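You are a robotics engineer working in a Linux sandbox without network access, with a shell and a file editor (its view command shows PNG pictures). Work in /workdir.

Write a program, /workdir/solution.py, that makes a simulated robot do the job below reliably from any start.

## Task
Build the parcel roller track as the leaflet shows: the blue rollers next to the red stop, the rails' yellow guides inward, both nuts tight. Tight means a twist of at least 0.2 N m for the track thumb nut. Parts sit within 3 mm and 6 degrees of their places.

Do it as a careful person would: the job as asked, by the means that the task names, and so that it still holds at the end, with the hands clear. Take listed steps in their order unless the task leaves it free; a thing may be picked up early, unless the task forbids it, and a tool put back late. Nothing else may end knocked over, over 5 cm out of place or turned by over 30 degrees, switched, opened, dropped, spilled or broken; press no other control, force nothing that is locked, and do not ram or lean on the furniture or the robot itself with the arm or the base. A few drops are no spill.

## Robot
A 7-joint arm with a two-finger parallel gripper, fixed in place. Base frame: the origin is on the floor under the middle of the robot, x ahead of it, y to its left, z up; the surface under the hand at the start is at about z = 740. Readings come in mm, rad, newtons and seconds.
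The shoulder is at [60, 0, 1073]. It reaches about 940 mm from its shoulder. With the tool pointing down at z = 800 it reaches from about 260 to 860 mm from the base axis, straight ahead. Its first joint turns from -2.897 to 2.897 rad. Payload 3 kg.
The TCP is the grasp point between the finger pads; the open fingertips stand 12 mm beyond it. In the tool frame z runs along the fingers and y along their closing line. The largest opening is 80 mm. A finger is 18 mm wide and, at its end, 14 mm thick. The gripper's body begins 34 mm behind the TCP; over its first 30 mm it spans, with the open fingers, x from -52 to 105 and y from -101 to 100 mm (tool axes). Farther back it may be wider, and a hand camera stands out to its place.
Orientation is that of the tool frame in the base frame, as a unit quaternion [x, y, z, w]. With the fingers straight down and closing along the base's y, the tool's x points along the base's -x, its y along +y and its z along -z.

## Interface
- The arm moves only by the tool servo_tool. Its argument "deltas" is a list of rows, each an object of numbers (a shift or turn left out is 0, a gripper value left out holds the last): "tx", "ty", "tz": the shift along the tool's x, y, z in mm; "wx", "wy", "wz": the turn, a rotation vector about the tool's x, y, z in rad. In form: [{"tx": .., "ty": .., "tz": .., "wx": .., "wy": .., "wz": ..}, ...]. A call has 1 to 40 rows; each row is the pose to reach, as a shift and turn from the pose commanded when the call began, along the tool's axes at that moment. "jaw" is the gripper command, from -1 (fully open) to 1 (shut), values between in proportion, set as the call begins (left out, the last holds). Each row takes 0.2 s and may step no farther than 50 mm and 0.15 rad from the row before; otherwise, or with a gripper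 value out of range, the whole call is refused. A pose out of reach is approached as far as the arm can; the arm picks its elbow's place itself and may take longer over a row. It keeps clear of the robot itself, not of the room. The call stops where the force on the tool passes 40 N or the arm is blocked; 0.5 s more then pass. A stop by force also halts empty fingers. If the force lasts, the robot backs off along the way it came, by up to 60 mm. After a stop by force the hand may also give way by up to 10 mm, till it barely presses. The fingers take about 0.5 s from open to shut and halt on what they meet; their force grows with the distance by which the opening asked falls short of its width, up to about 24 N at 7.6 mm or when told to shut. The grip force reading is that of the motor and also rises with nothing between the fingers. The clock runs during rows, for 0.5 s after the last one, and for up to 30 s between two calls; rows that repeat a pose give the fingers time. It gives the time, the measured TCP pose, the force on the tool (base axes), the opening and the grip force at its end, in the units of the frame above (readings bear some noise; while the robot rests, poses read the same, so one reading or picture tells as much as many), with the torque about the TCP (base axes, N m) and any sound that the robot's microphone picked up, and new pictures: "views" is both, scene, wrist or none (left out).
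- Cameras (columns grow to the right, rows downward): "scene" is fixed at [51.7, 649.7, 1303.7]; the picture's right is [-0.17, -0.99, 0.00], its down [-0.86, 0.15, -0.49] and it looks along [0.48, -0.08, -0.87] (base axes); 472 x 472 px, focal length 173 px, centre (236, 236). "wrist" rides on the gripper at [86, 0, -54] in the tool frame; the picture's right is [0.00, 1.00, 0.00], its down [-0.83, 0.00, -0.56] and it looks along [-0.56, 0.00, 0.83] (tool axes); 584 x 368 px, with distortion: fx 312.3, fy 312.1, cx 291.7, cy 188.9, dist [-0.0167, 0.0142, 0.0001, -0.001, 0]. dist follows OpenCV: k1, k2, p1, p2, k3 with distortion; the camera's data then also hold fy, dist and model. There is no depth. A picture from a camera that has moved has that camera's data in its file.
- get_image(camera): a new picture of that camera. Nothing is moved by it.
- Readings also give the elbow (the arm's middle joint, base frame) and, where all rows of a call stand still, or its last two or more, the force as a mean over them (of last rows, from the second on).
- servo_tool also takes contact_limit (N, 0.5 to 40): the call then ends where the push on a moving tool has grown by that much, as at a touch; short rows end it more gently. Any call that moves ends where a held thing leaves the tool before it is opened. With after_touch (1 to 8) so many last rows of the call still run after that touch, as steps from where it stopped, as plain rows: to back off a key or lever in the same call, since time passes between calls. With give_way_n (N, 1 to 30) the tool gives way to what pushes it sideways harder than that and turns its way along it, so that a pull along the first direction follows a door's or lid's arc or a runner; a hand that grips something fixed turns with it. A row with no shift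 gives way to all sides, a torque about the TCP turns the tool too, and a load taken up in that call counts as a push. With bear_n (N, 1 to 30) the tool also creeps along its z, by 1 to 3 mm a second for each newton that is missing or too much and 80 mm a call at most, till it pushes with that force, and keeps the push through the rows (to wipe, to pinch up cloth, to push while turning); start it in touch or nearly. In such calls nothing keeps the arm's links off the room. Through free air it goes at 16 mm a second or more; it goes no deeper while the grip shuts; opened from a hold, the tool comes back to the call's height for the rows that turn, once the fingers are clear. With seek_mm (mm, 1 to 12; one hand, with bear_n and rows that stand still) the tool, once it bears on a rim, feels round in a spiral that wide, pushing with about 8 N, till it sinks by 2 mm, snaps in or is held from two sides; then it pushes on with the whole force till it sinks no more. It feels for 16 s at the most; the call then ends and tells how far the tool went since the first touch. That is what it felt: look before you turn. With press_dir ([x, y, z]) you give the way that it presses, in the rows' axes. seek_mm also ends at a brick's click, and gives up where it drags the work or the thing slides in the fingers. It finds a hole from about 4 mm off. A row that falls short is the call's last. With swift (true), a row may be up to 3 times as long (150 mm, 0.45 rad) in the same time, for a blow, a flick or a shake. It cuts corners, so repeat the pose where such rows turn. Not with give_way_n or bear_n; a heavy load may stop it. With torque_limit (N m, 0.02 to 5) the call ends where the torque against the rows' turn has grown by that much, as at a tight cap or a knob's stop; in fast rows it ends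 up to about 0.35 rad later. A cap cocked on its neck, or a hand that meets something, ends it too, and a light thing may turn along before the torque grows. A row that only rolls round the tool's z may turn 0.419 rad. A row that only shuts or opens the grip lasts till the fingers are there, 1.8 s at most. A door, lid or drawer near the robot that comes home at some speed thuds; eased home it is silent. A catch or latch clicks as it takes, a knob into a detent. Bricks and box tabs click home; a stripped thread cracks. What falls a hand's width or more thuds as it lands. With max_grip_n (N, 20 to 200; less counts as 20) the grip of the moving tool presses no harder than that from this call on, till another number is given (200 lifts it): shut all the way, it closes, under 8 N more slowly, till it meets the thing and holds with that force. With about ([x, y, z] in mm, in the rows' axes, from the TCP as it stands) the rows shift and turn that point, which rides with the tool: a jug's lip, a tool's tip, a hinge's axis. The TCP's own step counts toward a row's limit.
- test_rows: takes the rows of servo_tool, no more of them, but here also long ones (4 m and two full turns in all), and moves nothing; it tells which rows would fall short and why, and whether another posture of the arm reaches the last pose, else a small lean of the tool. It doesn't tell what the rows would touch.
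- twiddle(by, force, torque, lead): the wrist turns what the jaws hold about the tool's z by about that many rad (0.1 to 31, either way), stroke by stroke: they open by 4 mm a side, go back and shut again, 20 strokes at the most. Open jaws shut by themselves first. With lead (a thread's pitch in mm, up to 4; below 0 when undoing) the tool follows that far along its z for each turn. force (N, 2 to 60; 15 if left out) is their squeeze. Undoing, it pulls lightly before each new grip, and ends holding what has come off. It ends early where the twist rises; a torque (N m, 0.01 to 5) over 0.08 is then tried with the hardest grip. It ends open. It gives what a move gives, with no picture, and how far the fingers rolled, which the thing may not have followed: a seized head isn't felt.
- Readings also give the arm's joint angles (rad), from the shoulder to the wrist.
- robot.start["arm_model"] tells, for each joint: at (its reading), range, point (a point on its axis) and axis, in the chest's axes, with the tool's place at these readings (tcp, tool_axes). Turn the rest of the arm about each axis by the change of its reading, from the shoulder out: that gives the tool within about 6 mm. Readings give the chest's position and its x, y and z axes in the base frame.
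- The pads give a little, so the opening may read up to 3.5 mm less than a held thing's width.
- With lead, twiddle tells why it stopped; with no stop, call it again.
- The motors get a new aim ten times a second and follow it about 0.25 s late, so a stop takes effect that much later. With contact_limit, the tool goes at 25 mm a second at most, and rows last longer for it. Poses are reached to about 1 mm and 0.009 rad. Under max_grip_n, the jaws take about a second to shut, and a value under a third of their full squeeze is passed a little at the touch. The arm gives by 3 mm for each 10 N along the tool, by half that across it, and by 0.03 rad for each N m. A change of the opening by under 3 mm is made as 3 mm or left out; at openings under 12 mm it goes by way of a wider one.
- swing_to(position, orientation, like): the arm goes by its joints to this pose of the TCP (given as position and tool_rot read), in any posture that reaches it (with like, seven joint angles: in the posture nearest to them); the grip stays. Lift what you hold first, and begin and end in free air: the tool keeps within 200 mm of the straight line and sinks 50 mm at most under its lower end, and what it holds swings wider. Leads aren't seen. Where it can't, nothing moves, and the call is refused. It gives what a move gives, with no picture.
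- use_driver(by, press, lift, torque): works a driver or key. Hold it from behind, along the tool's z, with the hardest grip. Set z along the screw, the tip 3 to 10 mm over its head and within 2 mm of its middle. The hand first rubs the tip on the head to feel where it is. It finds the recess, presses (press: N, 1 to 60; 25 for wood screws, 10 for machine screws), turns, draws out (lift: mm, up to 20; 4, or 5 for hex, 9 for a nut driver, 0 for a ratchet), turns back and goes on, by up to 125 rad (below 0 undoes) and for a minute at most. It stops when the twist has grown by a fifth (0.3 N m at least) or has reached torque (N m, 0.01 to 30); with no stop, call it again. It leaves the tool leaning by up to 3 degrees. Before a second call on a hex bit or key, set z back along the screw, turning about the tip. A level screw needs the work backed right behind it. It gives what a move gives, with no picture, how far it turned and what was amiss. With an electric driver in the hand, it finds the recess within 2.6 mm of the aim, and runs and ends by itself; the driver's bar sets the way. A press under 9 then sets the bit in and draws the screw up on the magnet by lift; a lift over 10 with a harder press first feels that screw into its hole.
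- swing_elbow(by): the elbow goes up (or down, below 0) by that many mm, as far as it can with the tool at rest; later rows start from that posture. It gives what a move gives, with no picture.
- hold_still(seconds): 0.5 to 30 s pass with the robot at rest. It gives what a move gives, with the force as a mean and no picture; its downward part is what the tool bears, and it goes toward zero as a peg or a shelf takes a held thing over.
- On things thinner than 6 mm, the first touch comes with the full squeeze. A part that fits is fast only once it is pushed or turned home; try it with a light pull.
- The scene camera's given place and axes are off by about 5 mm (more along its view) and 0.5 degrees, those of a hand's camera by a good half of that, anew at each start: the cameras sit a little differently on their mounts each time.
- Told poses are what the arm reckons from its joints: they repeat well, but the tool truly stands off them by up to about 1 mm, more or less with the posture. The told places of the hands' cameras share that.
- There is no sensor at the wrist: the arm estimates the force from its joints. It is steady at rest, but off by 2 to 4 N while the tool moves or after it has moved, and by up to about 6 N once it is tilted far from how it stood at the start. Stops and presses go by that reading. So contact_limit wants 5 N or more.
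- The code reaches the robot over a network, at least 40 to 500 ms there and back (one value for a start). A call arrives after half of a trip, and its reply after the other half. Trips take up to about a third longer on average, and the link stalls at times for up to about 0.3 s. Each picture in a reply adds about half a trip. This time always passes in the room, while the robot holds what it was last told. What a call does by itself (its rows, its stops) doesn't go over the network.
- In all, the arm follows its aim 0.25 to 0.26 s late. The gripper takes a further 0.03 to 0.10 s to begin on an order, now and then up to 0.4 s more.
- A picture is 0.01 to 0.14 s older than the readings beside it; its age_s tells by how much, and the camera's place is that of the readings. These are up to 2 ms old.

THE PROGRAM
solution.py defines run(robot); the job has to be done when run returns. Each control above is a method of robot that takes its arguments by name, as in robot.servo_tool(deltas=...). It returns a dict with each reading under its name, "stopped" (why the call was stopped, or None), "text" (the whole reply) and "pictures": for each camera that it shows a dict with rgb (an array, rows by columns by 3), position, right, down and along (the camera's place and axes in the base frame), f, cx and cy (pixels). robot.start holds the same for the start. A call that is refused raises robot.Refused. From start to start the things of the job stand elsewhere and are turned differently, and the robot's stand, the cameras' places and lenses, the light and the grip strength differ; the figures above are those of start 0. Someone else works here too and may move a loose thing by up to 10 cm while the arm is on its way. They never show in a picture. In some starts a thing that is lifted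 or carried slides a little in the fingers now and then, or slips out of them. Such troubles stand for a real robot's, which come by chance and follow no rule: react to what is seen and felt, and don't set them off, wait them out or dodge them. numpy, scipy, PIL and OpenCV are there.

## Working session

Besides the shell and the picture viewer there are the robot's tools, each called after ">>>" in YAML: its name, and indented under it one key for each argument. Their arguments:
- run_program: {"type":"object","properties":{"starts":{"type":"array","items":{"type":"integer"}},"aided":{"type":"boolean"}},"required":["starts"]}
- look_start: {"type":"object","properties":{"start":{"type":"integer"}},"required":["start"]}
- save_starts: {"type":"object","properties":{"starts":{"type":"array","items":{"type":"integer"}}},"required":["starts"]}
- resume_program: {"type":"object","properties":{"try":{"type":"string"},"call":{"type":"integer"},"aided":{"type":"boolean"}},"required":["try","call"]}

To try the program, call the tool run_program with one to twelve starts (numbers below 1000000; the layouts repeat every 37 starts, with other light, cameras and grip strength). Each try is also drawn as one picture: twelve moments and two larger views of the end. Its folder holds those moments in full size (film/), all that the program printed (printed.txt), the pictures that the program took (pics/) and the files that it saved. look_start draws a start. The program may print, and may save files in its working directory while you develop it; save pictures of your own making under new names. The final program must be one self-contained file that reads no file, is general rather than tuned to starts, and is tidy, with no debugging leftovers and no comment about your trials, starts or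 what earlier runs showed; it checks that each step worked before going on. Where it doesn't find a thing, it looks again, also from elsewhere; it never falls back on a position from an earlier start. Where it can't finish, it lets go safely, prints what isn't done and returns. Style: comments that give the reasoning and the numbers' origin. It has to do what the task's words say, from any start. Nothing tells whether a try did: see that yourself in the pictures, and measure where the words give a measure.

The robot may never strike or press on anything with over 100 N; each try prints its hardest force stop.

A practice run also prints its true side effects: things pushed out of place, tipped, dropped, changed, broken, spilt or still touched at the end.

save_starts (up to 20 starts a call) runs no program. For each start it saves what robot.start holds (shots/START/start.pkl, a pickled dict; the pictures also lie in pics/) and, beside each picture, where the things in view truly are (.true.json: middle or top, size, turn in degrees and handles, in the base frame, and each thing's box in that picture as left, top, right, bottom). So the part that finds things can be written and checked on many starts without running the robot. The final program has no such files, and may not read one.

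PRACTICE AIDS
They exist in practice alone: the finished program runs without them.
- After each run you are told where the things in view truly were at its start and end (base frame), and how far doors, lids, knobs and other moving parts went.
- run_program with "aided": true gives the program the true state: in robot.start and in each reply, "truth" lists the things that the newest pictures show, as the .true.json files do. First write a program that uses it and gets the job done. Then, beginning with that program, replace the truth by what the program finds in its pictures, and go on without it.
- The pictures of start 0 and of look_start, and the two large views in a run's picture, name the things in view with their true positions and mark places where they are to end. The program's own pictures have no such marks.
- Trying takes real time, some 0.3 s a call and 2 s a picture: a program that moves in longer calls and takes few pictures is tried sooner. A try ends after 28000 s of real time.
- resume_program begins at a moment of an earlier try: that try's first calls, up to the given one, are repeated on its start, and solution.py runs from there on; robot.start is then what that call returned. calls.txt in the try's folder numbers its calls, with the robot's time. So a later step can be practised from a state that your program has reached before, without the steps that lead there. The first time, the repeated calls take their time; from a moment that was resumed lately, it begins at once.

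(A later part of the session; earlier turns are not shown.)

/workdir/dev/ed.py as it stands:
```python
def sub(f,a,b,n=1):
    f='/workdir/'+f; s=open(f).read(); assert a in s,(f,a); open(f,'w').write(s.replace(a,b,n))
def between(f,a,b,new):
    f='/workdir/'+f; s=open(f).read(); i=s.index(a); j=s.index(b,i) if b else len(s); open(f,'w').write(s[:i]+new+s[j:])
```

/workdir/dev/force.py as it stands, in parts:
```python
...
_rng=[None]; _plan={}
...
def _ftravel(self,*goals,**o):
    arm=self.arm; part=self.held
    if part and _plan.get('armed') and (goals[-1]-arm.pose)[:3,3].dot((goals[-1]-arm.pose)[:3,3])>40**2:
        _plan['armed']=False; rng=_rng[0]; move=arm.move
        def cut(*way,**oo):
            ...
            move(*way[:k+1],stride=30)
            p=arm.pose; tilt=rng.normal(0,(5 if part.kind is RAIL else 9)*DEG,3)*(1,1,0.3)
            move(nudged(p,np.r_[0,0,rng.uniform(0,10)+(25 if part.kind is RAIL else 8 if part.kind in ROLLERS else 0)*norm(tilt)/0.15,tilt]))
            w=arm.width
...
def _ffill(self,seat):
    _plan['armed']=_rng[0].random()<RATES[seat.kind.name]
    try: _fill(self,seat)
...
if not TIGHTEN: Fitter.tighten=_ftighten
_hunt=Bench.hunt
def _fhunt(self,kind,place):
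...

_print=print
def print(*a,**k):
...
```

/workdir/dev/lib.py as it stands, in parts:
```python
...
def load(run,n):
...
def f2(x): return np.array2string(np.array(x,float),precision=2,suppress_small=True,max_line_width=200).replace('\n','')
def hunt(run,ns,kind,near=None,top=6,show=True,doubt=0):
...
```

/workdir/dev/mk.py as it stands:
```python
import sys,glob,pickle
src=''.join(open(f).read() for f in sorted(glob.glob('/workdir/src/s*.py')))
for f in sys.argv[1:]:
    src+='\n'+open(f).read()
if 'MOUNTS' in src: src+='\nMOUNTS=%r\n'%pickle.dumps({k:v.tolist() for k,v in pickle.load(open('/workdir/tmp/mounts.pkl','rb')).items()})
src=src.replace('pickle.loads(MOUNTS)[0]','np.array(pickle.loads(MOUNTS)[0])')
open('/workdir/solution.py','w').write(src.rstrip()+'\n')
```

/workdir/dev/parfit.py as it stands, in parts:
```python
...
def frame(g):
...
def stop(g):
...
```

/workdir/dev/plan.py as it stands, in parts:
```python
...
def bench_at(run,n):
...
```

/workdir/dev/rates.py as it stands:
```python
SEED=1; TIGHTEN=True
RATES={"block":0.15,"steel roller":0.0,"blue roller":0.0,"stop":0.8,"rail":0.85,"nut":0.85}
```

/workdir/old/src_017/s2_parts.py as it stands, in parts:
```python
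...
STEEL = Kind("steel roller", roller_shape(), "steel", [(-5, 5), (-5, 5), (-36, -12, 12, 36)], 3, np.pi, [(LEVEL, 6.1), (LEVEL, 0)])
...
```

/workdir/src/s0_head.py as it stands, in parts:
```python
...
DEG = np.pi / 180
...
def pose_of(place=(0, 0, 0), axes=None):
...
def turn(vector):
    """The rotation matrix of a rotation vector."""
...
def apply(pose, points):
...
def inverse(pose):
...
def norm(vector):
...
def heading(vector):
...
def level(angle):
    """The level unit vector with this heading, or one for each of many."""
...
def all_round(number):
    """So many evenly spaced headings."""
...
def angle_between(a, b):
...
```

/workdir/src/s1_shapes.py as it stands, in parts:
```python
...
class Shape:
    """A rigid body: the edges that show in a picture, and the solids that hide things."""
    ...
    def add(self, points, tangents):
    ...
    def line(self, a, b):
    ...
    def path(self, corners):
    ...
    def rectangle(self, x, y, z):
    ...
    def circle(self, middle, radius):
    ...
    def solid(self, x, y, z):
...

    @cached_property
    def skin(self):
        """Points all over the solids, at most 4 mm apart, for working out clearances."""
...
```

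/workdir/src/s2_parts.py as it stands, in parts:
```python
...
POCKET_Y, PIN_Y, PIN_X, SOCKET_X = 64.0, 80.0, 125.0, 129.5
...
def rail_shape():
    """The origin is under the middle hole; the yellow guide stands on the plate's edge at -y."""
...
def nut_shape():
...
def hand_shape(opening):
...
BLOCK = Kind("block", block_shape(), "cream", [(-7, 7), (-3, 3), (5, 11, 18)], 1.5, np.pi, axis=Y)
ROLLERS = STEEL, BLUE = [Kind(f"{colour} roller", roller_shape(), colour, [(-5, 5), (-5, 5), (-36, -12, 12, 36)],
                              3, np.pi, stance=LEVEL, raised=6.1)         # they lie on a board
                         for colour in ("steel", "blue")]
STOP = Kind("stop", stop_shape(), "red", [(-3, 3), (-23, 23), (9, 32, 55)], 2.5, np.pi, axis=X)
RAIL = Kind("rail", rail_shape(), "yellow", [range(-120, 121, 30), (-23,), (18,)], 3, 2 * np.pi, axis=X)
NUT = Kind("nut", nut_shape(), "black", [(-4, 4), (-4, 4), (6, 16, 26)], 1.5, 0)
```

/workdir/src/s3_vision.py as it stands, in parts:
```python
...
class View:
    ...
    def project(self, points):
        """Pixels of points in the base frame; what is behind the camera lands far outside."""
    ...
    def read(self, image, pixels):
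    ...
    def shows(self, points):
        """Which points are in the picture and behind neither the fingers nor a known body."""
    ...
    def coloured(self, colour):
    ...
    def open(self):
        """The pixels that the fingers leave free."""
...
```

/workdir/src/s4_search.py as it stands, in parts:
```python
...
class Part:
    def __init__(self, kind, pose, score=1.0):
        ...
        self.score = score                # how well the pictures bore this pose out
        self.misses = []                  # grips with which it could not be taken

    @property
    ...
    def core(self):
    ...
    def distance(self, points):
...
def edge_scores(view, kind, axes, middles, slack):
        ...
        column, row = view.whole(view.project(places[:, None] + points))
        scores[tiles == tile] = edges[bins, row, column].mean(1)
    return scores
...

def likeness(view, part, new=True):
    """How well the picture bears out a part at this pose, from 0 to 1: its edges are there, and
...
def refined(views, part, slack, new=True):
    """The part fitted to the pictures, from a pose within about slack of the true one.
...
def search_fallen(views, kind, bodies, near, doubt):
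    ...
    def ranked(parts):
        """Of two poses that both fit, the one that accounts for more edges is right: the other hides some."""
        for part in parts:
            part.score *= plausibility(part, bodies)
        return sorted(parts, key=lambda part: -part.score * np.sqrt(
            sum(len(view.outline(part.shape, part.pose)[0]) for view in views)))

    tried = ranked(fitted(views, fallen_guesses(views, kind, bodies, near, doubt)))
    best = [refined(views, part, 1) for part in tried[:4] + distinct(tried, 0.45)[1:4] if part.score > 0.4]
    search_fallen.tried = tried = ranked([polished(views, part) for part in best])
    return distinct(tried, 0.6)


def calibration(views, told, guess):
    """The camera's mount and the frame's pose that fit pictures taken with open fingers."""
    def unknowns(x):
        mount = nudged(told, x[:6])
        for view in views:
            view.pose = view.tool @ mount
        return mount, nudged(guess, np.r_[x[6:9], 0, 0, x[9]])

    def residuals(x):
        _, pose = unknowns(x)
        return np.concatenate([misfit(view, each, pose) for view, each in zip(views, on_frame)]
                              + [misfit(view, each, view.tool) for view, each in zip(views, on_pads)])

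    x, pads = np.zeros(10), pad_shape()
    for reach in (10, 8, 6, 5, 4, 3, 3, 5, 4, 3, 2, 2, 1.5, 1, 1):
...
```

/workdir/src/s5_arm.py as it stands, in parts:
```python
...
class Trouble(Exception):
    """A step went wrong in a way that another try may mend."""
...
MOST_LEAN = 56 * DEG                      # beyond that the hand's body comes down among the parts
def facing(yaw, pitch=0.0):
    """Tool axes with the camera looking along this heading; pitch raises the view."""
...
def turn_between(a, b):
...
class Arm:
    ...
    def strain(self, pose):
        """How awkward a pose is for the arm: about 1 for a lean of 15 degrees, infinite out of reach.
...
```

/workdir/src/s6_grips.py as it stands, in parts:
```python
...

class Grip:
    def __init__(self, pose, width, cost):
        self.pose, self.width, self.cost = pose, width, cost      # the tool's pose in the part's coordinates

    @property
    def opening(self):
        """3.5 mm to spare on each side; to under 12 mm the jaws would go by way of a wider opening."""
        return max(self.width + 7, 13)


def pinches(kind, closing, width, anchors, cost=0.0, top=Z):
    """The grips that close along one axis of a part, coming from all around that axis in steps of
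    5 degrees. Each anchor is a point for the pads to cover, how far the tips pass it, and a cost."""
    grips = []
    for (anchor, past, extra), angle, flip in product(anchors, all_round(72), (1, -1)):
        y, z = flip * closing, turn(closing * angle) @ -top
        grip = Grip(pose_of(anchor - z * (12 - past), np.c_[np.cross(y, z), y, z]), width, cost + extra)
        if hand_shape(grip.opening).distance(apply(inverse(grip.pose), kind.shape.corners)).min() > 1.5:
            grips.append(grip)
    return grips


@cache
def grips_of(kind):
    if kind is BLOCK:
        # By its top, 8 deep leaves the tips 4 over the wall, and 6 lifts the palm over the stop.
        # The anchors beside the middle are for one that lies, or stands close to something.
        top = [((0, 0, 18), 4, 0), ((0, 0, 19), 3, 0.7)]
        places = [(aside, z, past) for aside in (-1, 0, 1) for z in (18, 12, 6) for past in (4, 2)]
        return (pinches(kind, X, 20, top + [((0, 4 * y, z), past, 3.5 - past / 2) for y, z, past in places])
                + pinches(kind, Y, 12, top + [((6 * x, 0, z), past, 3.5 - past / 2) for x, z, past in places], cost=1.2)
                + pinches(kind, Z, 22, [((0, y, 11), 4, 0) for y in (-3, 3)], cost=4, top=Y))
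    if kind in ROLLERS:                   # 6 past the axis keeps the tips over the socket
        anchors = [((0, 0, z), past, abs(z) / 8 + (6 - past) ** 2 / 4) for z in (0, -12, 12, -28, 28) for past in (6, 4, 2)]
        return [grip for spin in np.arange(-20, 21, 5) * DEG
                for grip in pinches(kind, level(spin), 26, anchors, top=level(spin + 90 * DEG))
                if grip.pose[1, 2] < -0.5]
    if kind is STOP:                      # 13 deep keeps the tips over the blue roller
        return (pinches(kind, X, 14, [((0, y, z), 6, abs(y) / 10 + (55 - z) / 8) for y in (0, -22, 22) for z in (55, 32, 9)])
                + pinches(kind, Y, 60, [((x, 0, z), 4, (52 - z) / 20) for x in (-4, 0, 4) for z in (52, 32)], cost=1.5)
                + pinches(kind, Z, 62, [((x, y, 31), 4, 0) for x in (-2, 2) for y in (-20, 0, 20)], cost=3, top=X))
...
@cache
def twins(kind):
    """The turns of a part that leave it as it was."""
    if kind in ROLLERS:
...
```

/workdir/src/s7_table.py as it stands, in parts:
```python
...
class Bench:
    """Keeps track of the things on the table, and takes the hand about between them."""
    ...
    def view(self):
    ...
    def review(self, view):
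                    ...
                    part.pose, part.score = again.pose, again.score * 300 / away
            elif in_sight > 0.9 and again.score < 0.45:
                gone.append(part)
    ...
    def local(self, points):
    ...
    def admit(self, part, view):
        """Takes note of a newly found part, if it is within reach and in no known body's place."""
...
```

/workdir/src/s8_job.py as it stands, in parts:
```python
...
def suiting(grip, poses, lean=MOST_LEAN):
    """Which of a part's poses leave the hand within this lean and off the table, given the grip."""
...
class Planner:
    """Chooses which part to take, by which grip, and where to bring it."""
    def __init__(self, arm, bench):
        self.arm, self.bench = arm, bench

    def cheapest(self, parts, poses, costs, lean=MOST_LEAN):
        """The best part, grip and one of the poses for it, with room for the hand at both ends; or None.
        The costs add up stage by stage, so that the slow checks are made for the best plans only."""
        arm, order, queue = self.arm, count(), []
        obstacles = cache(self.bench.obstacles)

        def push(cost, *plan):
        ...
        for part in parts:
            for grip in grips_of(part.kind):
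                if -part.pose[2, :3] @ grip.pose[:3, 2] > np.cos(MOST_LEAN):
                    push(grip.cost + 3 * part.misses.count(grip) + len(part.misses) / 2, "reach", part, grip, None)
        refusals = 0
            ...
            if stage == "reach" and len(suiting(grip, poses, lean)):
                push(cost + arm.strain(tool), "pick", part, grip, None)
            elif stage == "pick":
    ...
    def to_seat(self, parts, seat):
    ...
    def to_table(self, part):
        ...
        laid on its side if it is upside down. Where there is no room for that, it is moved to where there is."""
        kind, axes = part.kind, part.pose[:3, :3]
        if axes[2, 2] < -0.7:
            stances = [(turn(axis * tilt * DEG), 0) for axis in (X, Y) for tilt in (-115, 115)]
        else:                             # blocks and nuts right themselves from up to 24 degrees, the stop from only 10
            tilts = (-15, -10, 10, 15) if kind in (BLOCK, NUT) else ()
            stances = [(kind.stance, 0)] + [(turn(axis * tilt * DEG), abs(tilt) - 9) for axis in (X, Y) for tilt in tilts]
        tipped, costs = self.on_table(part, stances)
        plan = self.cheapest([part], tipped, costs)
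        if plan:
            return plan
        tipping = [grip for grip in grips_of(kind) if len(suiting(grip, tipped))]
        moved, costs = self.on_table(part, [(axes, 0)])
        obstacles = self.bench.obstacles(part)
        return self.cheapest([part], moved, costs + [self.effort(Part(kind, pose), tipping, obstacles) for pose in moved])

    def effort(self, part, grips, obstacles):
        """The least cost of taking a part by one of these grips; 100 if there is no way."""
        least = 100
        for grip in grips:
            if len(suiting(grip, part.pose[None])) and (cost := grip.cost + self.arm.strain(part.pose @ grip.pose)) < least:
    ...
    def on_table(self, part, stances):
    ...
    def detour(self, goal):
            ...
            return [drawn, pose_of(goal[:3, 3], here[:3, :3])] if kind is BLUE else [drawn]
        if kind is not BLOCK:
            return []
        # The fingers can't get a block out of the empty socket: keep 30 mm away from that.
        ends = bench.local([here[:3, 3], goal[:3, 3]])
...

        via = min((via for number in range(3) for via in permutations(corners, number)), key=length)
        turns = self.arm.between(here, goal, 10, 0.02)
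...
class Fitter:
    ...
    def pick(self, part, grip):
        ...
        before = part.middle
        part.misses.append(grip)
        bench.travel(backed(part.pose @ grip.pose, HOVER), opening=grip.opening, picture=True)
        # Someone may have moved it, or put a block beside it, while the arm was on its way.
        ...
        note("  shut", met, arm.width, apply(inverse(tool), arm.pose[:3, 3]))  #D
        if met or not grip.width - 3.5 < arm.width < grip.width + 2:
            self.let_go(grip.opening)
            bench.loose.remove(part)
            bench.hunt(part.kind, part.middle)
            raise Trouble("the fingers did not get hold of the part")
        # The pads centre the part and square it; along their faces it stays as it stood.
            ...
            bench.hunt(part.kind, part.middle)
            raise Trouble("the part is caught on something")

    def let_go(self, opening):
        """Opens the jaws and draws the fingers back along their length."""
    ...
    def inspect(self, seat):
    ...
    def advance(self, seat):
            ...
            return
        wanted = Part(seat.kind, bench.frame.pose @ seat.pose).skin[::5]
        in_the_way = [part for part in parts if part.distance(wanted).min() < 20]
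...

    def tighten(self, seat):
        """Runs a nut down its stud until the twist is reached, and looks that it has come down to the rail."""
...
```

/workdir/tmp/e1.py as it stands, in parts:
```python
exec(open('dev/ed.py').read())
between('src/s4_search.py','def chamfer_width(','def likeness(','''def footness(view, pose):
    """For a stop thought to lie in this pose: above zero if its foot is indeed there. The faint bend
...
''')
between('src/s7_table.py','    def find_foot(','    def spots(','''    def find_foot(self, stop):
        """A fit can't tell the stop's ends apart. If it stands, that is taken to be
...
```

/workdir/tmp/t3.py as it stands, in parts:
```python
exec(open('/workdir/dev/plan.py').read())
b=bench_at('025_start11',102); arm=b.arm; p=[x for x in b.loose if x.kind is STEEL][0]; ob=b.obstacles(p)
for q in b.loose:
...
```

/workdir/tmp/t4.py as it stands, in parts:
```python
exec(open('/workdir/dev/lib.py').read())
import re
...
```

View /workdir/tmp/m.png

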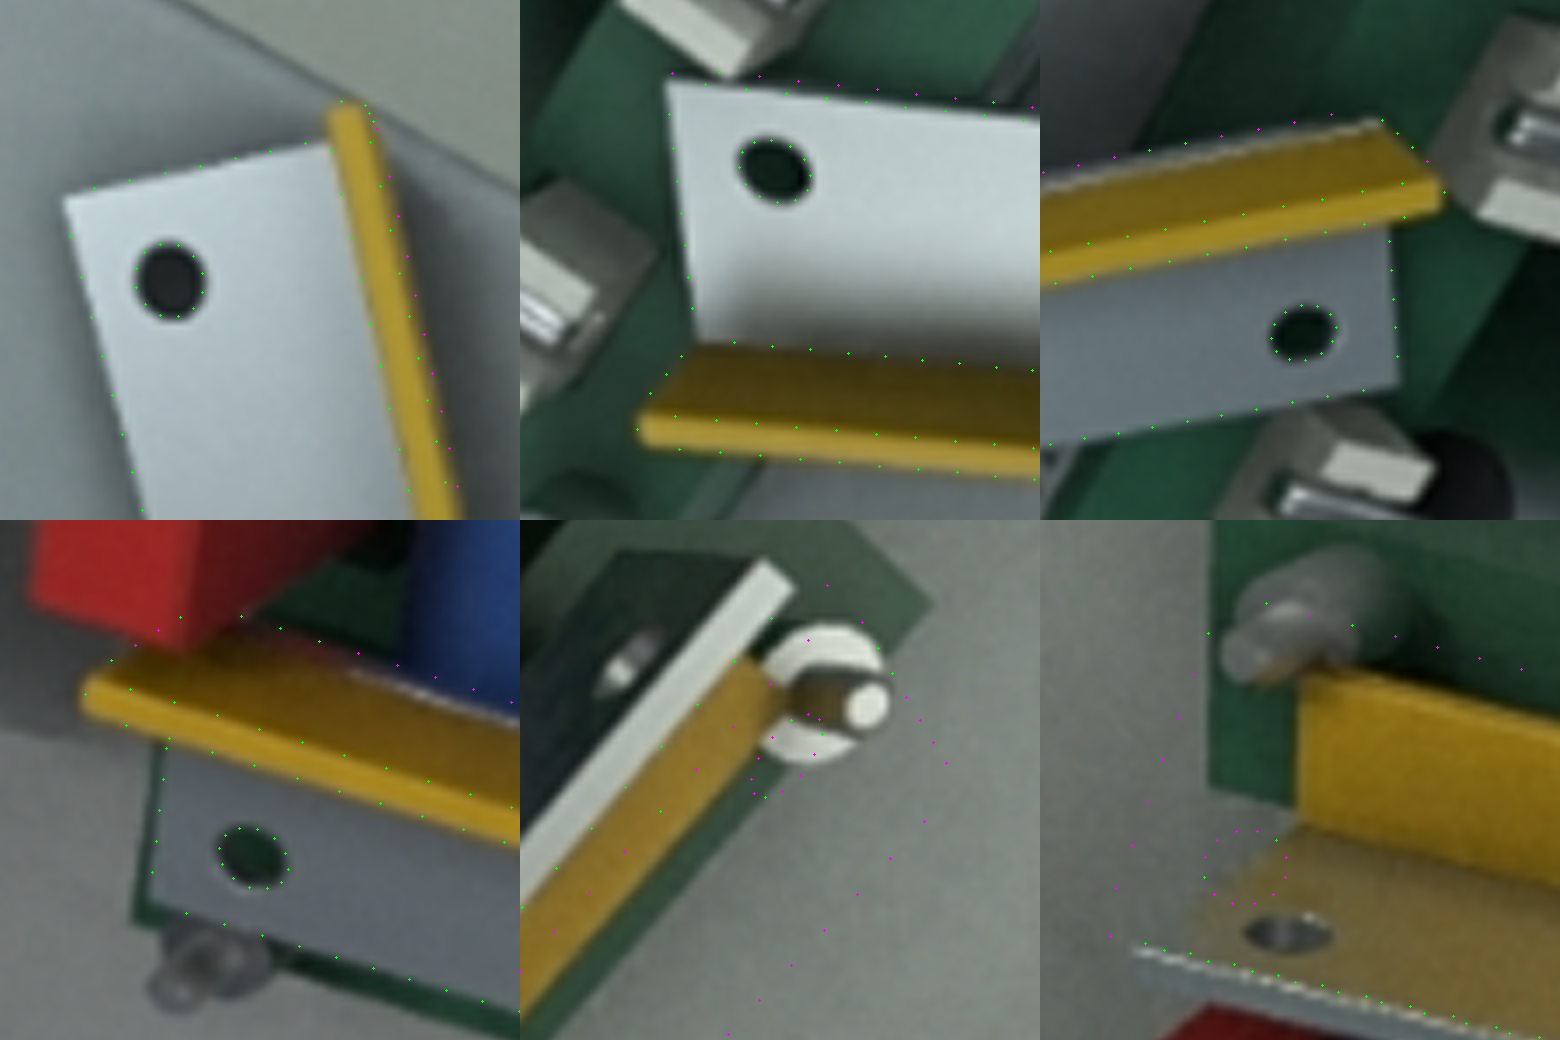

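```bash
cd /workdir && cat > tmp/a.py <<'E'
exec(open('/workdir/dev/ed.py').read())
between('src/s2_parts.py','def rail_shape():','def nut_shape():','''def rail_shape():
    """The origin is under the middle hole; the yellow guide stands on the plate's edge at -y."""
    shape = Shape(4)
    shape.solid((-135, 135), (-25, 9), (0, 4))
    shape.solid((-135, 135), (-25, -21.1), (0, 21.6))
    shape.rectangle((-135, 135), (-21.1, 9), 4)
    shape.rectangle((-135, 135), (-25, -21.1), 21.6)
    shape.line((-135, -25, 4), (135, -25, 4))
    # The plate's rim mirrors what is round it. Its lower edges are set in, so that they count only from below.
    shape.rectangle((-134.5, 134.5), (-24.5, 8.5), 0)
    for x, y in product((-135, 135), (-25, -21.1)):
        shape.line((x, y, 4), (x, y, 21.6))
    for x, z in product((-PIN_X, 0, PIN_X), (0, 4)):
        shape.circle(np.array([x, 0, z]), 3.6)
    return shape


''')
E
python tmp/a.py; cat > tmp/a.py <<'E'
exec(open('/workdir/dev/lib.py').read())
import multiprocessing as mp
new=RAIL.shape
ns={}; exec(open('/workdir/src/s0_head.py').read()+open('/workdir/src/s1_shapes.py').read()+open('/workdir/tmp/s2_before.py').read(),ns); old=ns['RAIL'].shape
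third=rail_shape(); k=~((third.points[:,1]==-25)&(third.points[:,2]==4)); third.points,third.tangents=third.points[k],third.tangents[k]
def one(run):
    out=[]
    truth=[b for b in load(run,22).bodies if b.kind is RAIL]
    for n in range(7,13):
        v=load(run,n); v.screens=[(b.shape,b.pose) for b in v.bodies if b.kind is not RAIL]
        for t in truth:
            if v.shows(t.core).mean()<0.6: continue
            row=[]
            for sh in (old,new,third):
                RAIL.shape=sh; p=refined([v],Part(RAIL,t.pose),3); row+=[p.score,norm(p.middle-t.middle)]
            out.append(row)
    return out
runs=sorted(os.path.basename(d) for d in glob.glob('/workdir/runs/02[345]_*') if os.path.exists(d+'/p022.pkl'))
with mp.Pool(2) as P: R=np.array(sum(P.map(one,runs),[]))
print(len(R)); print(f2(np.percentile(R,[5,25,50,75,95],axis=0)).replace(']',']\n'))
RAIL.shape=new
for run,n in (('025_start21',87),('025_start18',94),('025_start17',84),('025_start11',148),('025_start22',124)):
    vs,f=hunt(run,(n-2,n-1,n),RAIL,show=False,top=0)
E
python tmp/a.py | grep -v '^--'
```

```text
59
[[0.67 0.   0.62 0.1  0.71 0.01]
 [0.83 0.   0.78 0.12 0.82 0.03]
 [0.91 0.18 0.81 0.23 0.89 0.19]
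 [0.96 0.86 0.88 0.85 0.93 0.87]
 [0.99 4.02 0.95 4.15 0.98 4.15]
]

1751 starts 17.1 s
[-11.84 -73.25  43.58] up [0.   1.   0.02] [0.8] [0.77 0.77 0.84] [385, 316, 318]
1653 starts 16.4 s
[-5.97 51.1  55.94] up [-0.    0.74  0.67] [0.74] [0.85 0.76 0.61] [322, 304, 326]
2296 starts 21.7 s
[ 2.65 52.7  52.46] up [-0.    0.88  0.47] [0.77] [0.76 0.82 0.72] [326, 326, 392]
2122 starts 47.6 s
[ -4.67 -47.32  56.4 ] up [-0.01  0.62  0.78] [0.77] [0.75 0.8  0.76] [326, 298, 295]
1696 starts 14.1 s
[  0.77 -72.93  43.69] up [0.   1.   0.03] [0.74] [0.84 0.8  0.85] [383, 308, 318]
```

```bash
cd /workdir && cat > tmp/a.py <<'E'
exec(open('/workdir/dev/ed.py').read())
sub('src/s2_parts.py','''    shape.line((-135, -25, 4), (135, -25, 4))
''','')
between('src/s1_shapes.py','''    @cached_property
    def skin(self):''','''    @cached_property
    def hulls''','''    def surface(self, step):
        """Points all over the solids, at most this far apart."""
        def spread(low, high):
            return np.linspace(low, high, int(np.ceil((high - low) / step)) + 1)
        points = []
        for low, high in self.boxes:
            grid = np.array(list(product(*map(spread, low, high))))
            points.append(grid[(np.isclose(grid, low) | np.isclose(grid, high)).any(1)])
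        for middle, radius, half in self.drums:
            rim = level(spread(0, 2 * np.pi * radius) / radius) * radius
            points += [middle + rim + Z * z for z in spread(-half, half)]
            points += [middle + rim * share + Z * z for share in (0.3, 0.65) for z in (-half, half)]
        return np.vstack(points)

    @cached_property
    def skin(self):
        """Enough of them for working out clearances."""
        return self.surface(4)

''')
between('src/s6_grips.py','class Grip:','''@cache
def twins''','''class Grip:
    def __init__(self, pose, width, cost, give=3.5):
        self.pose, self.width, self.cost = pose, width, cost      # the tool's pose in the part's coordinates
        self.give = give                  # how far under the width the jaws may shut on the part

    @property
    def opening(self):
        """3.5 mm to spare on each side; to under 12 mm the jaws would go by way of a wider opening."""
        return max(round(self.width) + 7, 13)

    def clears(self, points):
        return hand_shape(self.opening).distance(apply(inverse(self.pose), points)).min() > 1.5


def pinches(kind, closing, width, anchors, cost=0.0, top=Z, within=180):
    """The grips that close along one axis of a part, coming from within so many degrees of its top, in steps
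    of 5 round that axis. Each anchor is a point for the pads to cover, how far the tips pass it, and a cost."""
    grips = []
    for (anchor, past, extra), angle, flip in product(anchors, range(-within, min(within + 1, 180), 5), (1, -1)):
        y, z = flip * closing, turn(closing * angle * DEG) @ -top
        grips.append(Grip(pose_of(anchor - z * (12 - past), np.c_[np.cross(y, z), y, z]), width, cost + extra))
    return [grip for grip in grips if grip.clears(kind.shape.corners)]


@cache
def grips_of(kind):
    if kind is BLOCK:
        # By its top, 8 deep leaves the tips 4 over the wall, and 6 lifts the palm over the stop.
        # The anchors beside the middle are for one that lies, or stands close to something.
        top = [((0, 0, 18), 4, 0), ((0, 0, 19), 3, 0.7)]
        places = [(aside, z, past) for aside in (-1, 0, 1) for z in (18, 12, 6) for past in (4, 2)]
        return (pinches(kind, X, 20, top + [((0, 4 * y, z), past, 3.5 - past / 2) for y, z, past in places])
                + pinches(kind, Y, 12, top + [((6 * x, 0, z), past, 3.5 - past / 2) for x, z, past in places], cost=1.2)
                + pinches(kind, Z, 22, [((0, y, 11), 4, 0) for y in (-3, 3)], cost=4, top=Y))
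    if kind in ROLLERS:                   # 6 past the axis keeps the tips over the socket
        tube = [((0, 0, z), past, abs(z) / 8 + (6 - past) ** 2 / 4) for z in (0, -12, 12, -28, 28) for past in (6, 4, 2)]
        axle = [((0, 0, z), 5, 12) for z in (-61.5, 61.5)]    # for one at the edge of the arm's reach
        return [grip for spin in np.arange(-20, 21, 5) * DEG for width, anchors, within in ((26, tube, 55), (5.8, axle, 25))
                for grip in pinches(kind, level(spin), width, anchors, top=level(spin + 90 * DEG), within=within)]
    if kind is STOP:                      # 13 deep keeps the tips over the blue roller
        return (pinches(kind, X, 14, [((0, y, z), 6, abs(y) / 10 + (55 - z) / 8) for y in (0, -22, 22) for z in (55, 32, 9)])
                + pinches(kind, Y, 60, [((x, 0, z), 4, (52 - z) / 20) for x in (-4, 0, 4) for z in (52, 32)], cost=1.5)
                + pinches(kind, Z, 62, [((x, y, 31), 4, 0) for x in (-2, 2) for y in (-20, 0, 20)], cost=3, top=X))
    if kind is RAIL:                      # by the guide, just beside the stud; lying on the guide, by the plate
        places = [(side * x, past, (x - 16) / 10 + (6 - past) / 2) for x in (16, 22, 28, 40) for side in (-1, 1) for past in (6, 3)]
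        return (pinches(kind, Y, 4, [((x, -23, 16.6), past, cost) for x, past, cost in places], within=30)
                + pinches(kind, Z, 4, [((x, 4, 2), past, cost) for x, past, cost in places], cost=2, top=Y, within=30))
    return [grip for spin in all_round(24)[:12]               # the nut by its head; upside down, by its shank
            for width, z, cost in ((27, 26, 0), (18, 9, 2))
            for grip in pinches(kind, level(spin), width, [((0, 0, z), 5, 0)], cost)]


def grabs(part):
    """Grips from above that are askew to a part and hold it by its edges, to lift it out of a tight place."""
    kind, grips = part.kind, []
    surface = kind.shape.surface(1.5) - kind.middle
    for yaw, pitch, roll in product(all_round(36), (-30, -15, 0, 15, 30), (-12, 0, 12)):
        axes = part.pose[:3, :3].T @ facing(yaw, pitch * DEG) @ turn(X * roll * DEG)
        for aside in np.linspace(-1, 1, 5) * min(0.45 * kind.radius, 40):
            points = surface @ axes - X * aside
            points = points[np.abs(points[:, 0]) < 9]
            for depth in (6, 10, 15) if len(points) else ():
                tips = points[:, 2].min() + depth
                between = points[points[:, 2] < tips]
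                low, high = between[:, 1].min(), between[:, 1].max()
                # Both pads have to touch well inside their rims, and within 30 degrees of opposite each other.
                inner = between[(np.abs(between[:, 0]) < 7) & (between[:, 2] < tips - 3)]
                left, right = inner[inner[:, 1] < low + 1], inner[inner[:, 1] > high - 1]
                if len(left) and len(right) and high - low < 70 and angle_between(right.mean(0) - left.mean(0), Y) < 30 * DEG:
                    pose = pose_of(kind.middle + axes @ (aside, (low + high) / 2, tips - 12), axes)
                    grips.append(Grip(pose, high - low, abs(aside) / 5 + 30 / depth, give=0.6 * (high - low)))
    return [grip for grip in grips if grip.clears(kind.shape.skin)]


''')
sub('src/s4_search.py','''        self.misses = []                  # grips with which it could not be taken
''','')
sub('src/s4_search.py','''        scores[tiles == tile] = edges[bins, row, column].mean(1)''','''        scores[tiles == tile] = edges[bins, row, column].sum(1) / max(1, len(points))''')
f='src/s8_job.py'
sub(f,'''        self.arm, self.bench = arm, bench

    def cheapest(self, parts, poses, costs, lean=MOST_LEAN):''','''        self.arm, self.bench = arm, bench
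        self.misses = []                  # tool poses at which a part could not be taken

    def doubt(self, tool):
        """The cost of trying again what has failed."""
        return sum(1 + 4 * (turn_between(tool, miss) < 20 * DEG) for miss in self.misses if norm((tool - miss)[:3, 3]) < 8)

    def cheapest(self, parts, poses, costs, lean=MOST_LEAN, askew=False):''')
sub(f,'''            for grip in grips_of(part.kind):
                if -part.pose[2, :3] @ grip.pose[:3, 2] > np.cos(MOST_LEAN):
                    push(grip.cost + 3 * part.misses.count(grip) + len(part.misses) / 2, "reach", part, grip, None)''','''            for grip in grabs(part) if askew else grips_of(part.kind):
                if -part.pose[2, :3] @ grip.pose[:3, 2] > np.cos(MOST_LEAN):
                    push(grip.cost, "reach", part, grip, None)''')
sub(f,'''push(cost + arm.strain(tool), "pick"''','''push(cost + arm.strain(tool) + self.doubt(tool), "pick"''')
between(f,'''        kind, axes = part.kind, part.pose[:3, :3]
        if axes[2, 2] < -0.7:''','''    def effort(''','''        kind, axes = part.kind, part.pose[:3, :3]
        if kind is RAIL:                  # its weight lies so low that it falls onto its plate from up to 65 degrees
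            stances = [(turn(X * tilt * DEG), tilt / 10) for tilt in (0, 55, 58)]
        elif axes[2, 2] < -0.7:
            stances = [(turn(axis * tilt * DEG), 0) for axis in (X, Y) for tilt in (-115, 115)]
        else:                             # blocks and nuts right themselves from up to 24 degrees, the stop from only 10
            tilts = (-15, -10, 10, 15) if kind in (BLOCK, NUT) else ()
            stances = [(kind.stance, 0)] + [(turn(axis * tilt * DEG), abs(tilt) - 9) for axis in (X, Y) for tilt in tilts]
        tipped, costs = self.on_table(part, stances)
        plan = self.cheapest([part], tipped, costs)
        if plan:
            return plan
        tipping = [grip for grip in grips_of(kind) if len(suiting(grip, tipped))]
        moved, costs = self.on_table(part, [(axes, 0)])
        obstacles = self.bench.obstacles(part)
        costs += [self.effort(Part(kind, pose), tipping, obstacles) for pose in moved]
        return self.cheapest([part], moved, costs) or self.cheapest([part], moved, costs, askew=True)

''')
between(f,'''        if kind is not BLOCK:
            return []
        # The fingers''','''        via = min(''','''        if kind not in (BLOCK, NUT):
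            return []
        # The fingers can't get a block out of the empty socket, nor a nut from between the rollers and a guide.
        middle, half = ((SOCKET_X, 0), (38, 61)) if kind is BLOCK else ((0, 0), (165, PIN_Y - 4))
        ends = bench.local([here[:3, 3], goal[:3, 3]])
        corners = [np.r_[middle + np.add(half, 7) * signs, ends[1, 2]] for signs in product((-1, 1), repeat=2)]

        def length(via):
            way = np.vstack([np.linspace(a, b, 30) for a, b in zip([ends[0], *via], [*via, ends[1]])])[:, :2]
            over = (np.abs(way[1:] - middle) < half).all(1)
            return np.linalg.norm(np.diff(way, axis=0), axis=1) @ (1 + 20 * over)

''')
sub(f,'''        part.misses.append(grip)
''','''        self.planner.misses.append(part.pose @ grip.pose)
''')
sub(f,'''not grip.width - 3.5 < arm.width''','''not grip.width - grip.give < arm.width''')
sub(f,'''            raise Trouble("the part is caught on something")
''','''            raise Trouble("the part is caught on something")
        self.planner.misses.pop()
''')
between(f,'''        wanted = Part(seat.kind, bench.frame.pose @ seat.pose).skin[::5]''','''    def tighten(''','''        for part in parts:
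            if seat.admit(part, bench.frame):         # it has fallen right into place
                bench.loose.remove(part)
                return
        # What has fallen on or against the frame goes first, before it is built in.
        fallen = [part for part in parts if bench.frame.distance(part.skin).min() < 15]
        for group in [fallen, [part for part in parts if part not in fallen]]:
            if plan := planner.to_seat(group, seat):
                part, grip, target = plan
                place = inverse(bench.frame.pose) @ target
                self.pick(part, grip)
                self.insert(seat, place)
                self.let_go(grip.opening)
                self.inspect(seat)
                return
            for part in group:
                if plan := planner.to_table(part):
                    self.pick(*plan[:2])
                    self.put_down(plan[2])
                    return
        for part in parts:                # perhaps it does not lie as it seemed to
            bench.seek_anew(part)
        raise Trouble("the fingers find no way to take the part")

''')
sub(f,'''            bench.loose.remove(part)
            bench.hunt(part.kind, part.middle)
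            raise Trouble("the fingers did not''','''            bench.seek_anew(part)
            raise Trouble("the fingers did not''')
f='src/s7_table.py'
open('/workdir/'+f,'a').write('') 
s=open('/workdir/'+f).read().rstrip('\n')+'''

    def seek_anew(self, part):
        """Forgets how a part lies, and finds it again."""
        self.loose = [other for other in self.loose if other is not part]
        self.hunt(part.kind, part.middle)


'''
open('/workdir/'+f,'w').write(s)
sub(f,'''            elif in_sight > 0.9 and again.score < 0.45:''','''            elif in_sight > 0.9 and again.score < 0.45 and (part.kind is STEEL or view.bears(part) < 0.9):''')
E
python tmp/a.py; grep -n "view.read(colour, view.project(core))" -B8 -A4 src/s4_search.py | head -30
```

```text
169-    its colour fills its silhouette without going on around it. None if too little of it would show."""
170-    # A roller's thin black caps and shiny axle blur its edges.
171-    support, shown = view.support(part.shape, part.pose, 1.4 if part.kind in ROLLERS else 0.8)
172-    shown /= max(1, len(part.shape.outline(part.pose, view.eye)[0]))
173-    core = part.core[view.shows(part.core)]
174-    if shown < 0.4 or len(core) == 0:
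175-        return None
176-    colour = view.coloured(part.kind.colour)
177:    fill = view.read(colour, view.project(core)).mean()
178-    body = view.silhouette(part.shape, part.pose)
179-    ring = (cv2.dilate(body, np.ones((11, 11))) > cv2.dilate(body, np.ones((5, 5)))) & view.open
180-    spill = colour[ring].mean() if ring.any() else 0.0
181-    if part.kind is STEEL:
```

```bash
cd /workdir && cat > tmp/a.py <<'E'
exec(open('/workdir/dev/ed.py').read())
f='src/s8_job.py'
sub(f,'''        self.planner.misses.pop()
''','')
sub(f,'self.planner.misses.append','self.planner.tried.append')
between(f,'''        self.misses = []''','''    def cheapest''','''        self.tried = []                   # the tool's poses at all tries to take a part

    def doubt(self, tool):
        """The cost of a pose that has been tried: if the part is still there, that has failed."""
        return sum(1 + 4 * (turn_between(tool, each) < 20 * DEG) for each in self.tried if norm((tool - each)[:3, 3]) < 8)

''')
sub('src/s4_search.py','''    core = part.core[view.shows(part.core)]
    if shown < 0.4 or len(core) == 0:
        return None
    colour = view.coloured(part.kind.colour)
    fill = view.read(colour, view.project(core)).mean()
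''','''    if shown < 0.4 or not view.shows(part.core).any():
        return None
    colour, fill = view.coloured(part.kind.colour), filling(view, part)
''')
sub('src/s4_search.py','''def likeness(''','''def filling(view, part):
    """The share of a part's inner points in sight that have its colour."""
    return view.read(view.coloured(part.kind.colour), view.project(part.core[view.shows(part.core)])).mean()


def likeness(''')
sub('src/s7_table.py','view.bears(part)','filling(view, part)')
E
python tmp/a.py
cat > tmp/t6.py <<'E'
exec(open('/workdir/dev/plan.py').read())
def note(*a): print(*[f2(x) if isinstance(x,np.ndarray) else round(x,1) if isinstance(x,float) else x for x in a]) if 'plan' in a[0] else None
for k in (BLOCK,STEEL,STOP,RAIL,NUT): t=time.time(); print(k.name,len(grips_of(k)),round(time.time()-t,1))
for run,n,kind,re_ in (('025_start18',66,BLOCK,0),('025_start22',24,BLOCK,0),('025_start11',102,STEEL,0),('025_start23',103,NUT,0),('025_start21',87,RAIL,1),('025_start18',94,RAIL,1),('025_start17',84,RAIL,1),('025_start11',148,RAIL,1)):
    b=bench_at(run,n); P=Planner(b.arm,b); ps=[x for x in b.loose if x.kind is kind]
    if re_: p=hunt(run,(n-2,n-1,n),RAIL,show=False,top=0)[1][0]; b.loose.append(p)
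    else: p=min(ps,key=lambda x:x.pose[2,2])
    t=time.time()
    seat=[s for s in b.seats if s.kind is kind and not s.part][0]; print(run,kind.name,f2(p.pose[2,:3]))
    for _ in range(3):
        if P.to_seat([p],seat): break
        plan=P.to_table(p)
        if not plan: print('  NONE'); break
        p.pose=plan[2]; print('    up',f2(p.pose[2,:3]),'grip',f2(plan[1].pose[:3,3]),f2(plan[1].pose[:3,1]))
        if p.pose[2,2]>0.9 or kind is RAIL and p.pose[2,2]>0.5: break
    print('  ',round(time.time()-t,1),'s')
E
python tmp/t6.py 2>&1 | grep -v -E "^--|starts|^\[" | cut -c1-220
```

```text
block 6048 1.2
steel roller 5184 1.5
stop 2314 0.5
rail 788 0.1
nut 2664 0.7
025_start18 block [ 0.01  1.   -0.  ]
  plan cost 16.34 [ 100.2  -106.25    5.93] -> [210.98 -40.18   6.3 ] width 28.6 leans [0, 0] yaws [-5, -55] room 2.0 2.4 14
    up [ 0.01  1.   -0.  ] grip [3.16 8.12 9.47] [ 0.52 -0.    0.85]
  plan cost 31.39 [209.86 -28.9    6.25] -> [ 267.65 -139.25    1.31] width 20 leans [20, 55] yaws [184, 82] room 2.0 5.5 14
    up [0.   0.26 0.97] grip [ 0.   11.52 20.74] [-1. -0. -0.]
   9.4 s
025_start22 block [-0.43  0.56  0.71]
  plan cost 11.52 [-95.74  63.75  38.42] -> [212.64  -9.54   5.93] width 23.4 leans [0, 0] yaws [-19, -86] room 3.9 12.0 36
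    up [-0.43  0.56  0.71] grip [-5.58  6.54 20.04] [ 0.75  0.66 -0.06]
  plan cost 12.02 [220.62  -9.54  13.98] -> [-100.   64.   20.] width 20 leans [29, 25] yaws [57, 156] room 3.9 1.6 36
   21.1 s
025_start11 steel roller [0. 1. 0.]
  plan cost 27.17 [-308.92   15.12   19.  ] -> [ 272.9  -121.34   12.9 ] width 5.8 leans [20, 20] yaws [65, -100] room 1.3 1.3 37
    up [0. 1. 0.] grip [-2.39  6.58 61.5 ] [-0.94 -0.34 -0.  ]
  plan cost 7.84 [ 272.9  -121.34   12.9 ] -> [-50.   0.  37.] width 26 leans [15, 16] yaws [80, -33] room 4.9 6.3 39
   2.7 s
025_start23 nut [0.21 0.28 0.94]
  NONE
   36.3 s
025_start21 rail [0.   1.   0.02]
  plan cost 38.84 [-11.84 -73.25  43.58] -> [ 239.31 -190.     21.28] width 4 leans [15, 35] yaws [74, -34] room 12.0 2.5 100
    up [0.   0.85 0.53] grip [-17.55   9.8    2.  ] [0. 0. 1.]
   3.3 s
025_start18 rail [-0.    0.74  0.67]
  plan cost 115.40 [-5.97 51.1  55.94] -> [180.9  -29.82  18.98] width 58.2 leans [12, 12] yaws [39, 143] room 1.5 5.7 122
    up [-0.    0.74  0.67] grip [ 9.5  -3.69 16.19] [-0.54 -0.7   0.46]
   3.8 s
025_start17 rail [-0.    0.88  0.47]
  plan cost 31.08 [ 2.65 52.7  52.46] -> [ 204.15 -111.03   21.98] width 5.3 leans [19, 19] yaws [86, -15] room 10.9 12.0 158
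    up [-0.    0.88  0.47] grip [ 9.85 17.28  4.95] [ 0.04 -0.28  0.96]
  plan cost 33.12 [180.69 -98.32  10.09] -> [ 209.97 -105.97   20.65] width 4 leans [28, 32] yaws [-18, -11] room 11.5 6.6 160
    up [0.   0.85 0.53] grip [-16.52   9.98   2.  ] [0. 0. 1.]
   14.4 s
025_start11 rail [-0.01  0.62  0.78]
  plan cost 119.10 [ -4.67 -47.32  56.4 ] -> [ 276.12 -146.27   16.24] width 41.0 leans [15, 15] yaws [54, 110] room 1.5 10.5 219
    up [-0.01  0.62  0.78] grip [-1.31 -5.1  14.31] [ 0.06  0.78 -0.62]
   9.1 s
```

```bash
cd /workdir && cat > tmp/a.py <<'E'
exec(open('/workdir/dev/ed.py').read())
f='src/s6_grips.py'
sub(f,'axle = [((0, 0, z), 5, 12)','axle = [((0, 0, z), 4, 12)')
between(f,'def grabs(part):','''@cache
def twins''','''def grabs(part):
    """Grips from above that are askew to a part and hold it by its edges, to lift it out of a tight place."""
    kind, grips = part.kind, []
    surface = kind.shape.surface(1.5) - kind.middle
    ahead = heading(part.pose[:3, :3] @ kind.axis)
    for yaw, pitch, roll in product(ahead + all_round(24), (-30, -15, 0, 15, 30), (-24, -12, 0, 12, 24)):
        axes = part.pose[:3, :3].T @ facing(yaw, pitch * DEG) @ turn(X * roll * DEG)
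        turned = surface @ axes
        for aside in np.linspace(-1, 1, 7) * min(0.45 * kind.radius, 40):
            points = turned[np.abs(turned[:, 0] - aside) < 9] - X * aside
            for depth in (7, 11, 16) if len(points) else ():
                tips = points[:, 2].min() + depth
                between = points[points[:, 2] < tips]
                low, high = between[:, 1].min(), between[:, 1].max()
                # Both pads have to touch well inside their rims, and within 30 degrees of opposite each other.
                inner = between[(np.abs(between[:, 0]) < 6) & (between[:, 2] < tips - 3)]
                left, right = inner[inner[:, 1] < low + 1.2], inner[inner[:, 1] > high - 1.2]
                skew = angle_between(right.mean(0) - left.mean(0), Y) / DEG if len(left) and len(right) else 90
                if skew < 30 and high - low < 70:
                    pose = pose_of(kind.middle + axes @ (aside, (low + high) / 2, tips - 12), axes)
                    cost = 15 * abs(aside) / kind.radius + 30 / depth + skew / 5 + (high - low) / 10
                    grips.append(Grip(pose, high - low, cost, give=0.7 * (high - low)))
    return [grip for grip in grips if grip.clears(kind.shape.skin)]


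''')
sub('src/s8_job.py','''        elif axes[2, 2] < -0.7:
''','''        elif kind in ROLLERS:
            stances = [(kind.stance @ twin[:3, :3], 0) for twin in twins(kind)[:9:2]]
        elif axes[2, 2] < -0.7:
''')
E
python tmp/a.py; python tmp/t6.py 2>&1 | grep -v -E "^--|starts|^\[" | cut -c1-220
```

```text
block 6048 1.2
steel roller 5244 1.6
stop 2314 0.6
rail 788 0.2
nut 2664 0.8
025_start18 block [ 0.01  1.   -0.  ]
  plan cost 24.35 [ 100.2  -106.25    5.93] -> [210.98 -40.18   6.3 ] width 28.7 leans [0, 0] yaws [-4, -53] room 2.2 5.4 15
    up [ 0.01  1.   -0.  ] grip [ 4.16 11.11  8.75] [ 0.54 -0.    0.84]
  plan cost 31.39 [209.86 -28.9    6.25] -> [ 267.65 -139.25    1.31] width 20 leans [20, 55] yaws [184, 82] room 2.0 5.5 15
    up [0.   0.26 0.97] grip [ 0.   11.52 20.74] [-1. -0. -0.]
   10.3 s
025_start22 block [-0.43  0.56  0.71]
  plan cost 15.91 [-95.74  63.75  38.42] -> [213.71 -13.53   5.93] width 25.3 leans [12, 12] yaws [48, 11] room 4.1 7.3 36
    up [-0.43  0.56  0.71] grip [-4.91  7.41 17.25] [-0.08  0.59 -0.8 ]
  plan cost 10.60 [220.62  -9.54  13.98] -> [-100.   64.   20.] width 20 leans [31, 20] yaws [-94, -24] room 3.3 1.5 37
   22.1 s
025_start11 steel roller [0. 1. 0.]
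  plan cost 22.82 [-308.92   15.12   19.  ] -> [ 272.9  -121.34   12.71] width 5.8 leans [20, 10] yaws [65, -100] room 2.2 5.3 39
    up [-0.17  0.98  0.  ] grip [-2.74  7.52 61.5 ] [-0.94 -0.34 -0.  ]
  plan cost 7.87 [ 272.9  -121.34   12.71] -> [-50.   0.  37.] width 26 leans [15, 16] yaws [80, -33] room 4.7 6.3 40
   3.1 s
025_start23 nut [0.21 0.28 0.94]
  NONE
   45.8 s
025_start21 rail [0.   1.   0.02]
  plan cost 38.84 [-11.84 -73.25  43.58] -> [ 239.31 -190.     21.28] width 4 leans [15, 35] yaws [74, -34] room 12.0 2.5 110
    up [0.   0.85 0.53] grip [-17.55   9.8    2.  ] [0. 0. 1.]
   3.6 s
025_start18 rail [-0.    0.74  0.67]
  plan cost 120.12 [-5.97 51.1  55.94] -> [180.9  -29.82  18.98] width 40.2 leans [12, 12] yaws [-107, -4] room 2.5 6.1 134
    up [-0.    0.74  0.67] grip [-13.37  -4.83  15.21] [-0.    0.81 -0.58]
   4.6 s
025_start17 rail [-0.    0.88  0.47]
  plan cost 27.32 [ 2.65 52.7  52.46] -> [ 204.15 -111.03   21.98] width 5.5 leans [12, 12] yaws [82, -19] room 8.4 12.0 171
    up [-0.    0.88  0.47] grip [-0.09 14.14  4.31] [-0.   -0.27  0.96]
  plan cost 33.12 [180.69 -98.32  10.09] -> [ 209.97 -105.97   20.65] width 4 leans [28, 32] yaws [-18, -11] room 11.5 6.6 173
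    up [0.   0.85 0.53] grip [-16.52   9.98   2.  ] [0. 0. 1.]
   16.2 s
025_start11 rail [-0.01  0.62  0.78]
  plan cost 123.63 [ -4.67 -47.32  56.4 ] -> [ 276.12 -146.27   16.24] width 40.0 leans [15, 15] yaws [57, 114] room 4.2 12.0 233
    up [-0.01  0.62  0.78] grip [-3.3  -2.83 17.29] [-0.    0.78 -0.62]
   10.1 s
```

```bash
cd /workdir && python - <<'E'
exec(open('/workdir/dev/ed.py').read())
sub('dev/force.py',"""    if part and _plan.get('armed') and""","""    if part and _plan.get('armed',0)>0 and""")
sub('dev/force.py',"_plan['armed']=False;","_plan['armed']-=1;")
sub('dev/force.py',"tilt=rng.normal(0,(5 if part.kind is RAIL else 9)*DEG,3)*(1,1,0.3)","tilt=rng.normal(0,(1 if part.kind is RAIL else 3 if part.kind in ROLLERS else 6)*DEG,3)*(1,1,0.3)")
sub('dev/force.py',"rng.uniform(0,10)+(25 if part.kind is RAIL else 8 if part.kind in ROLLERS else 0)*norm(tilt)/0.15","rng.uniform(0,3)+(135 if part.kind is RAIL else 50 if part.kind in ROLLERS else 0)*norm(tilt)")
sub('dev/force.py',"_plan['armed']=_rng[0].random()<RATES[seat.kind.name]","_plan['armed']=int(_rng[0].random()+RATES[seat.kind.name])")
between('dev/force.py',"_hunt=Bench.hunt","_print=print","")
open('/workdir/dev/rates.py','w').write('SEED=2; TIGHTEN=True\nRATES={"block":0.2,"steel roller":0.2,"blue roller":0.2,"stop":0.1,"rail":1.3,"nut":0.9}\n')
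E
python dev/mk.py dev/devlog.py && timeout 550 python dev/mock.py 0 2>&1 | tail -5; python dev/mk.py dev/devlog.py dev/rates.py dev/force.py
```

```text
The track is built and both nuts are tight.
mock end 442 s 271 calls 98 real; seated 20 of 20
```

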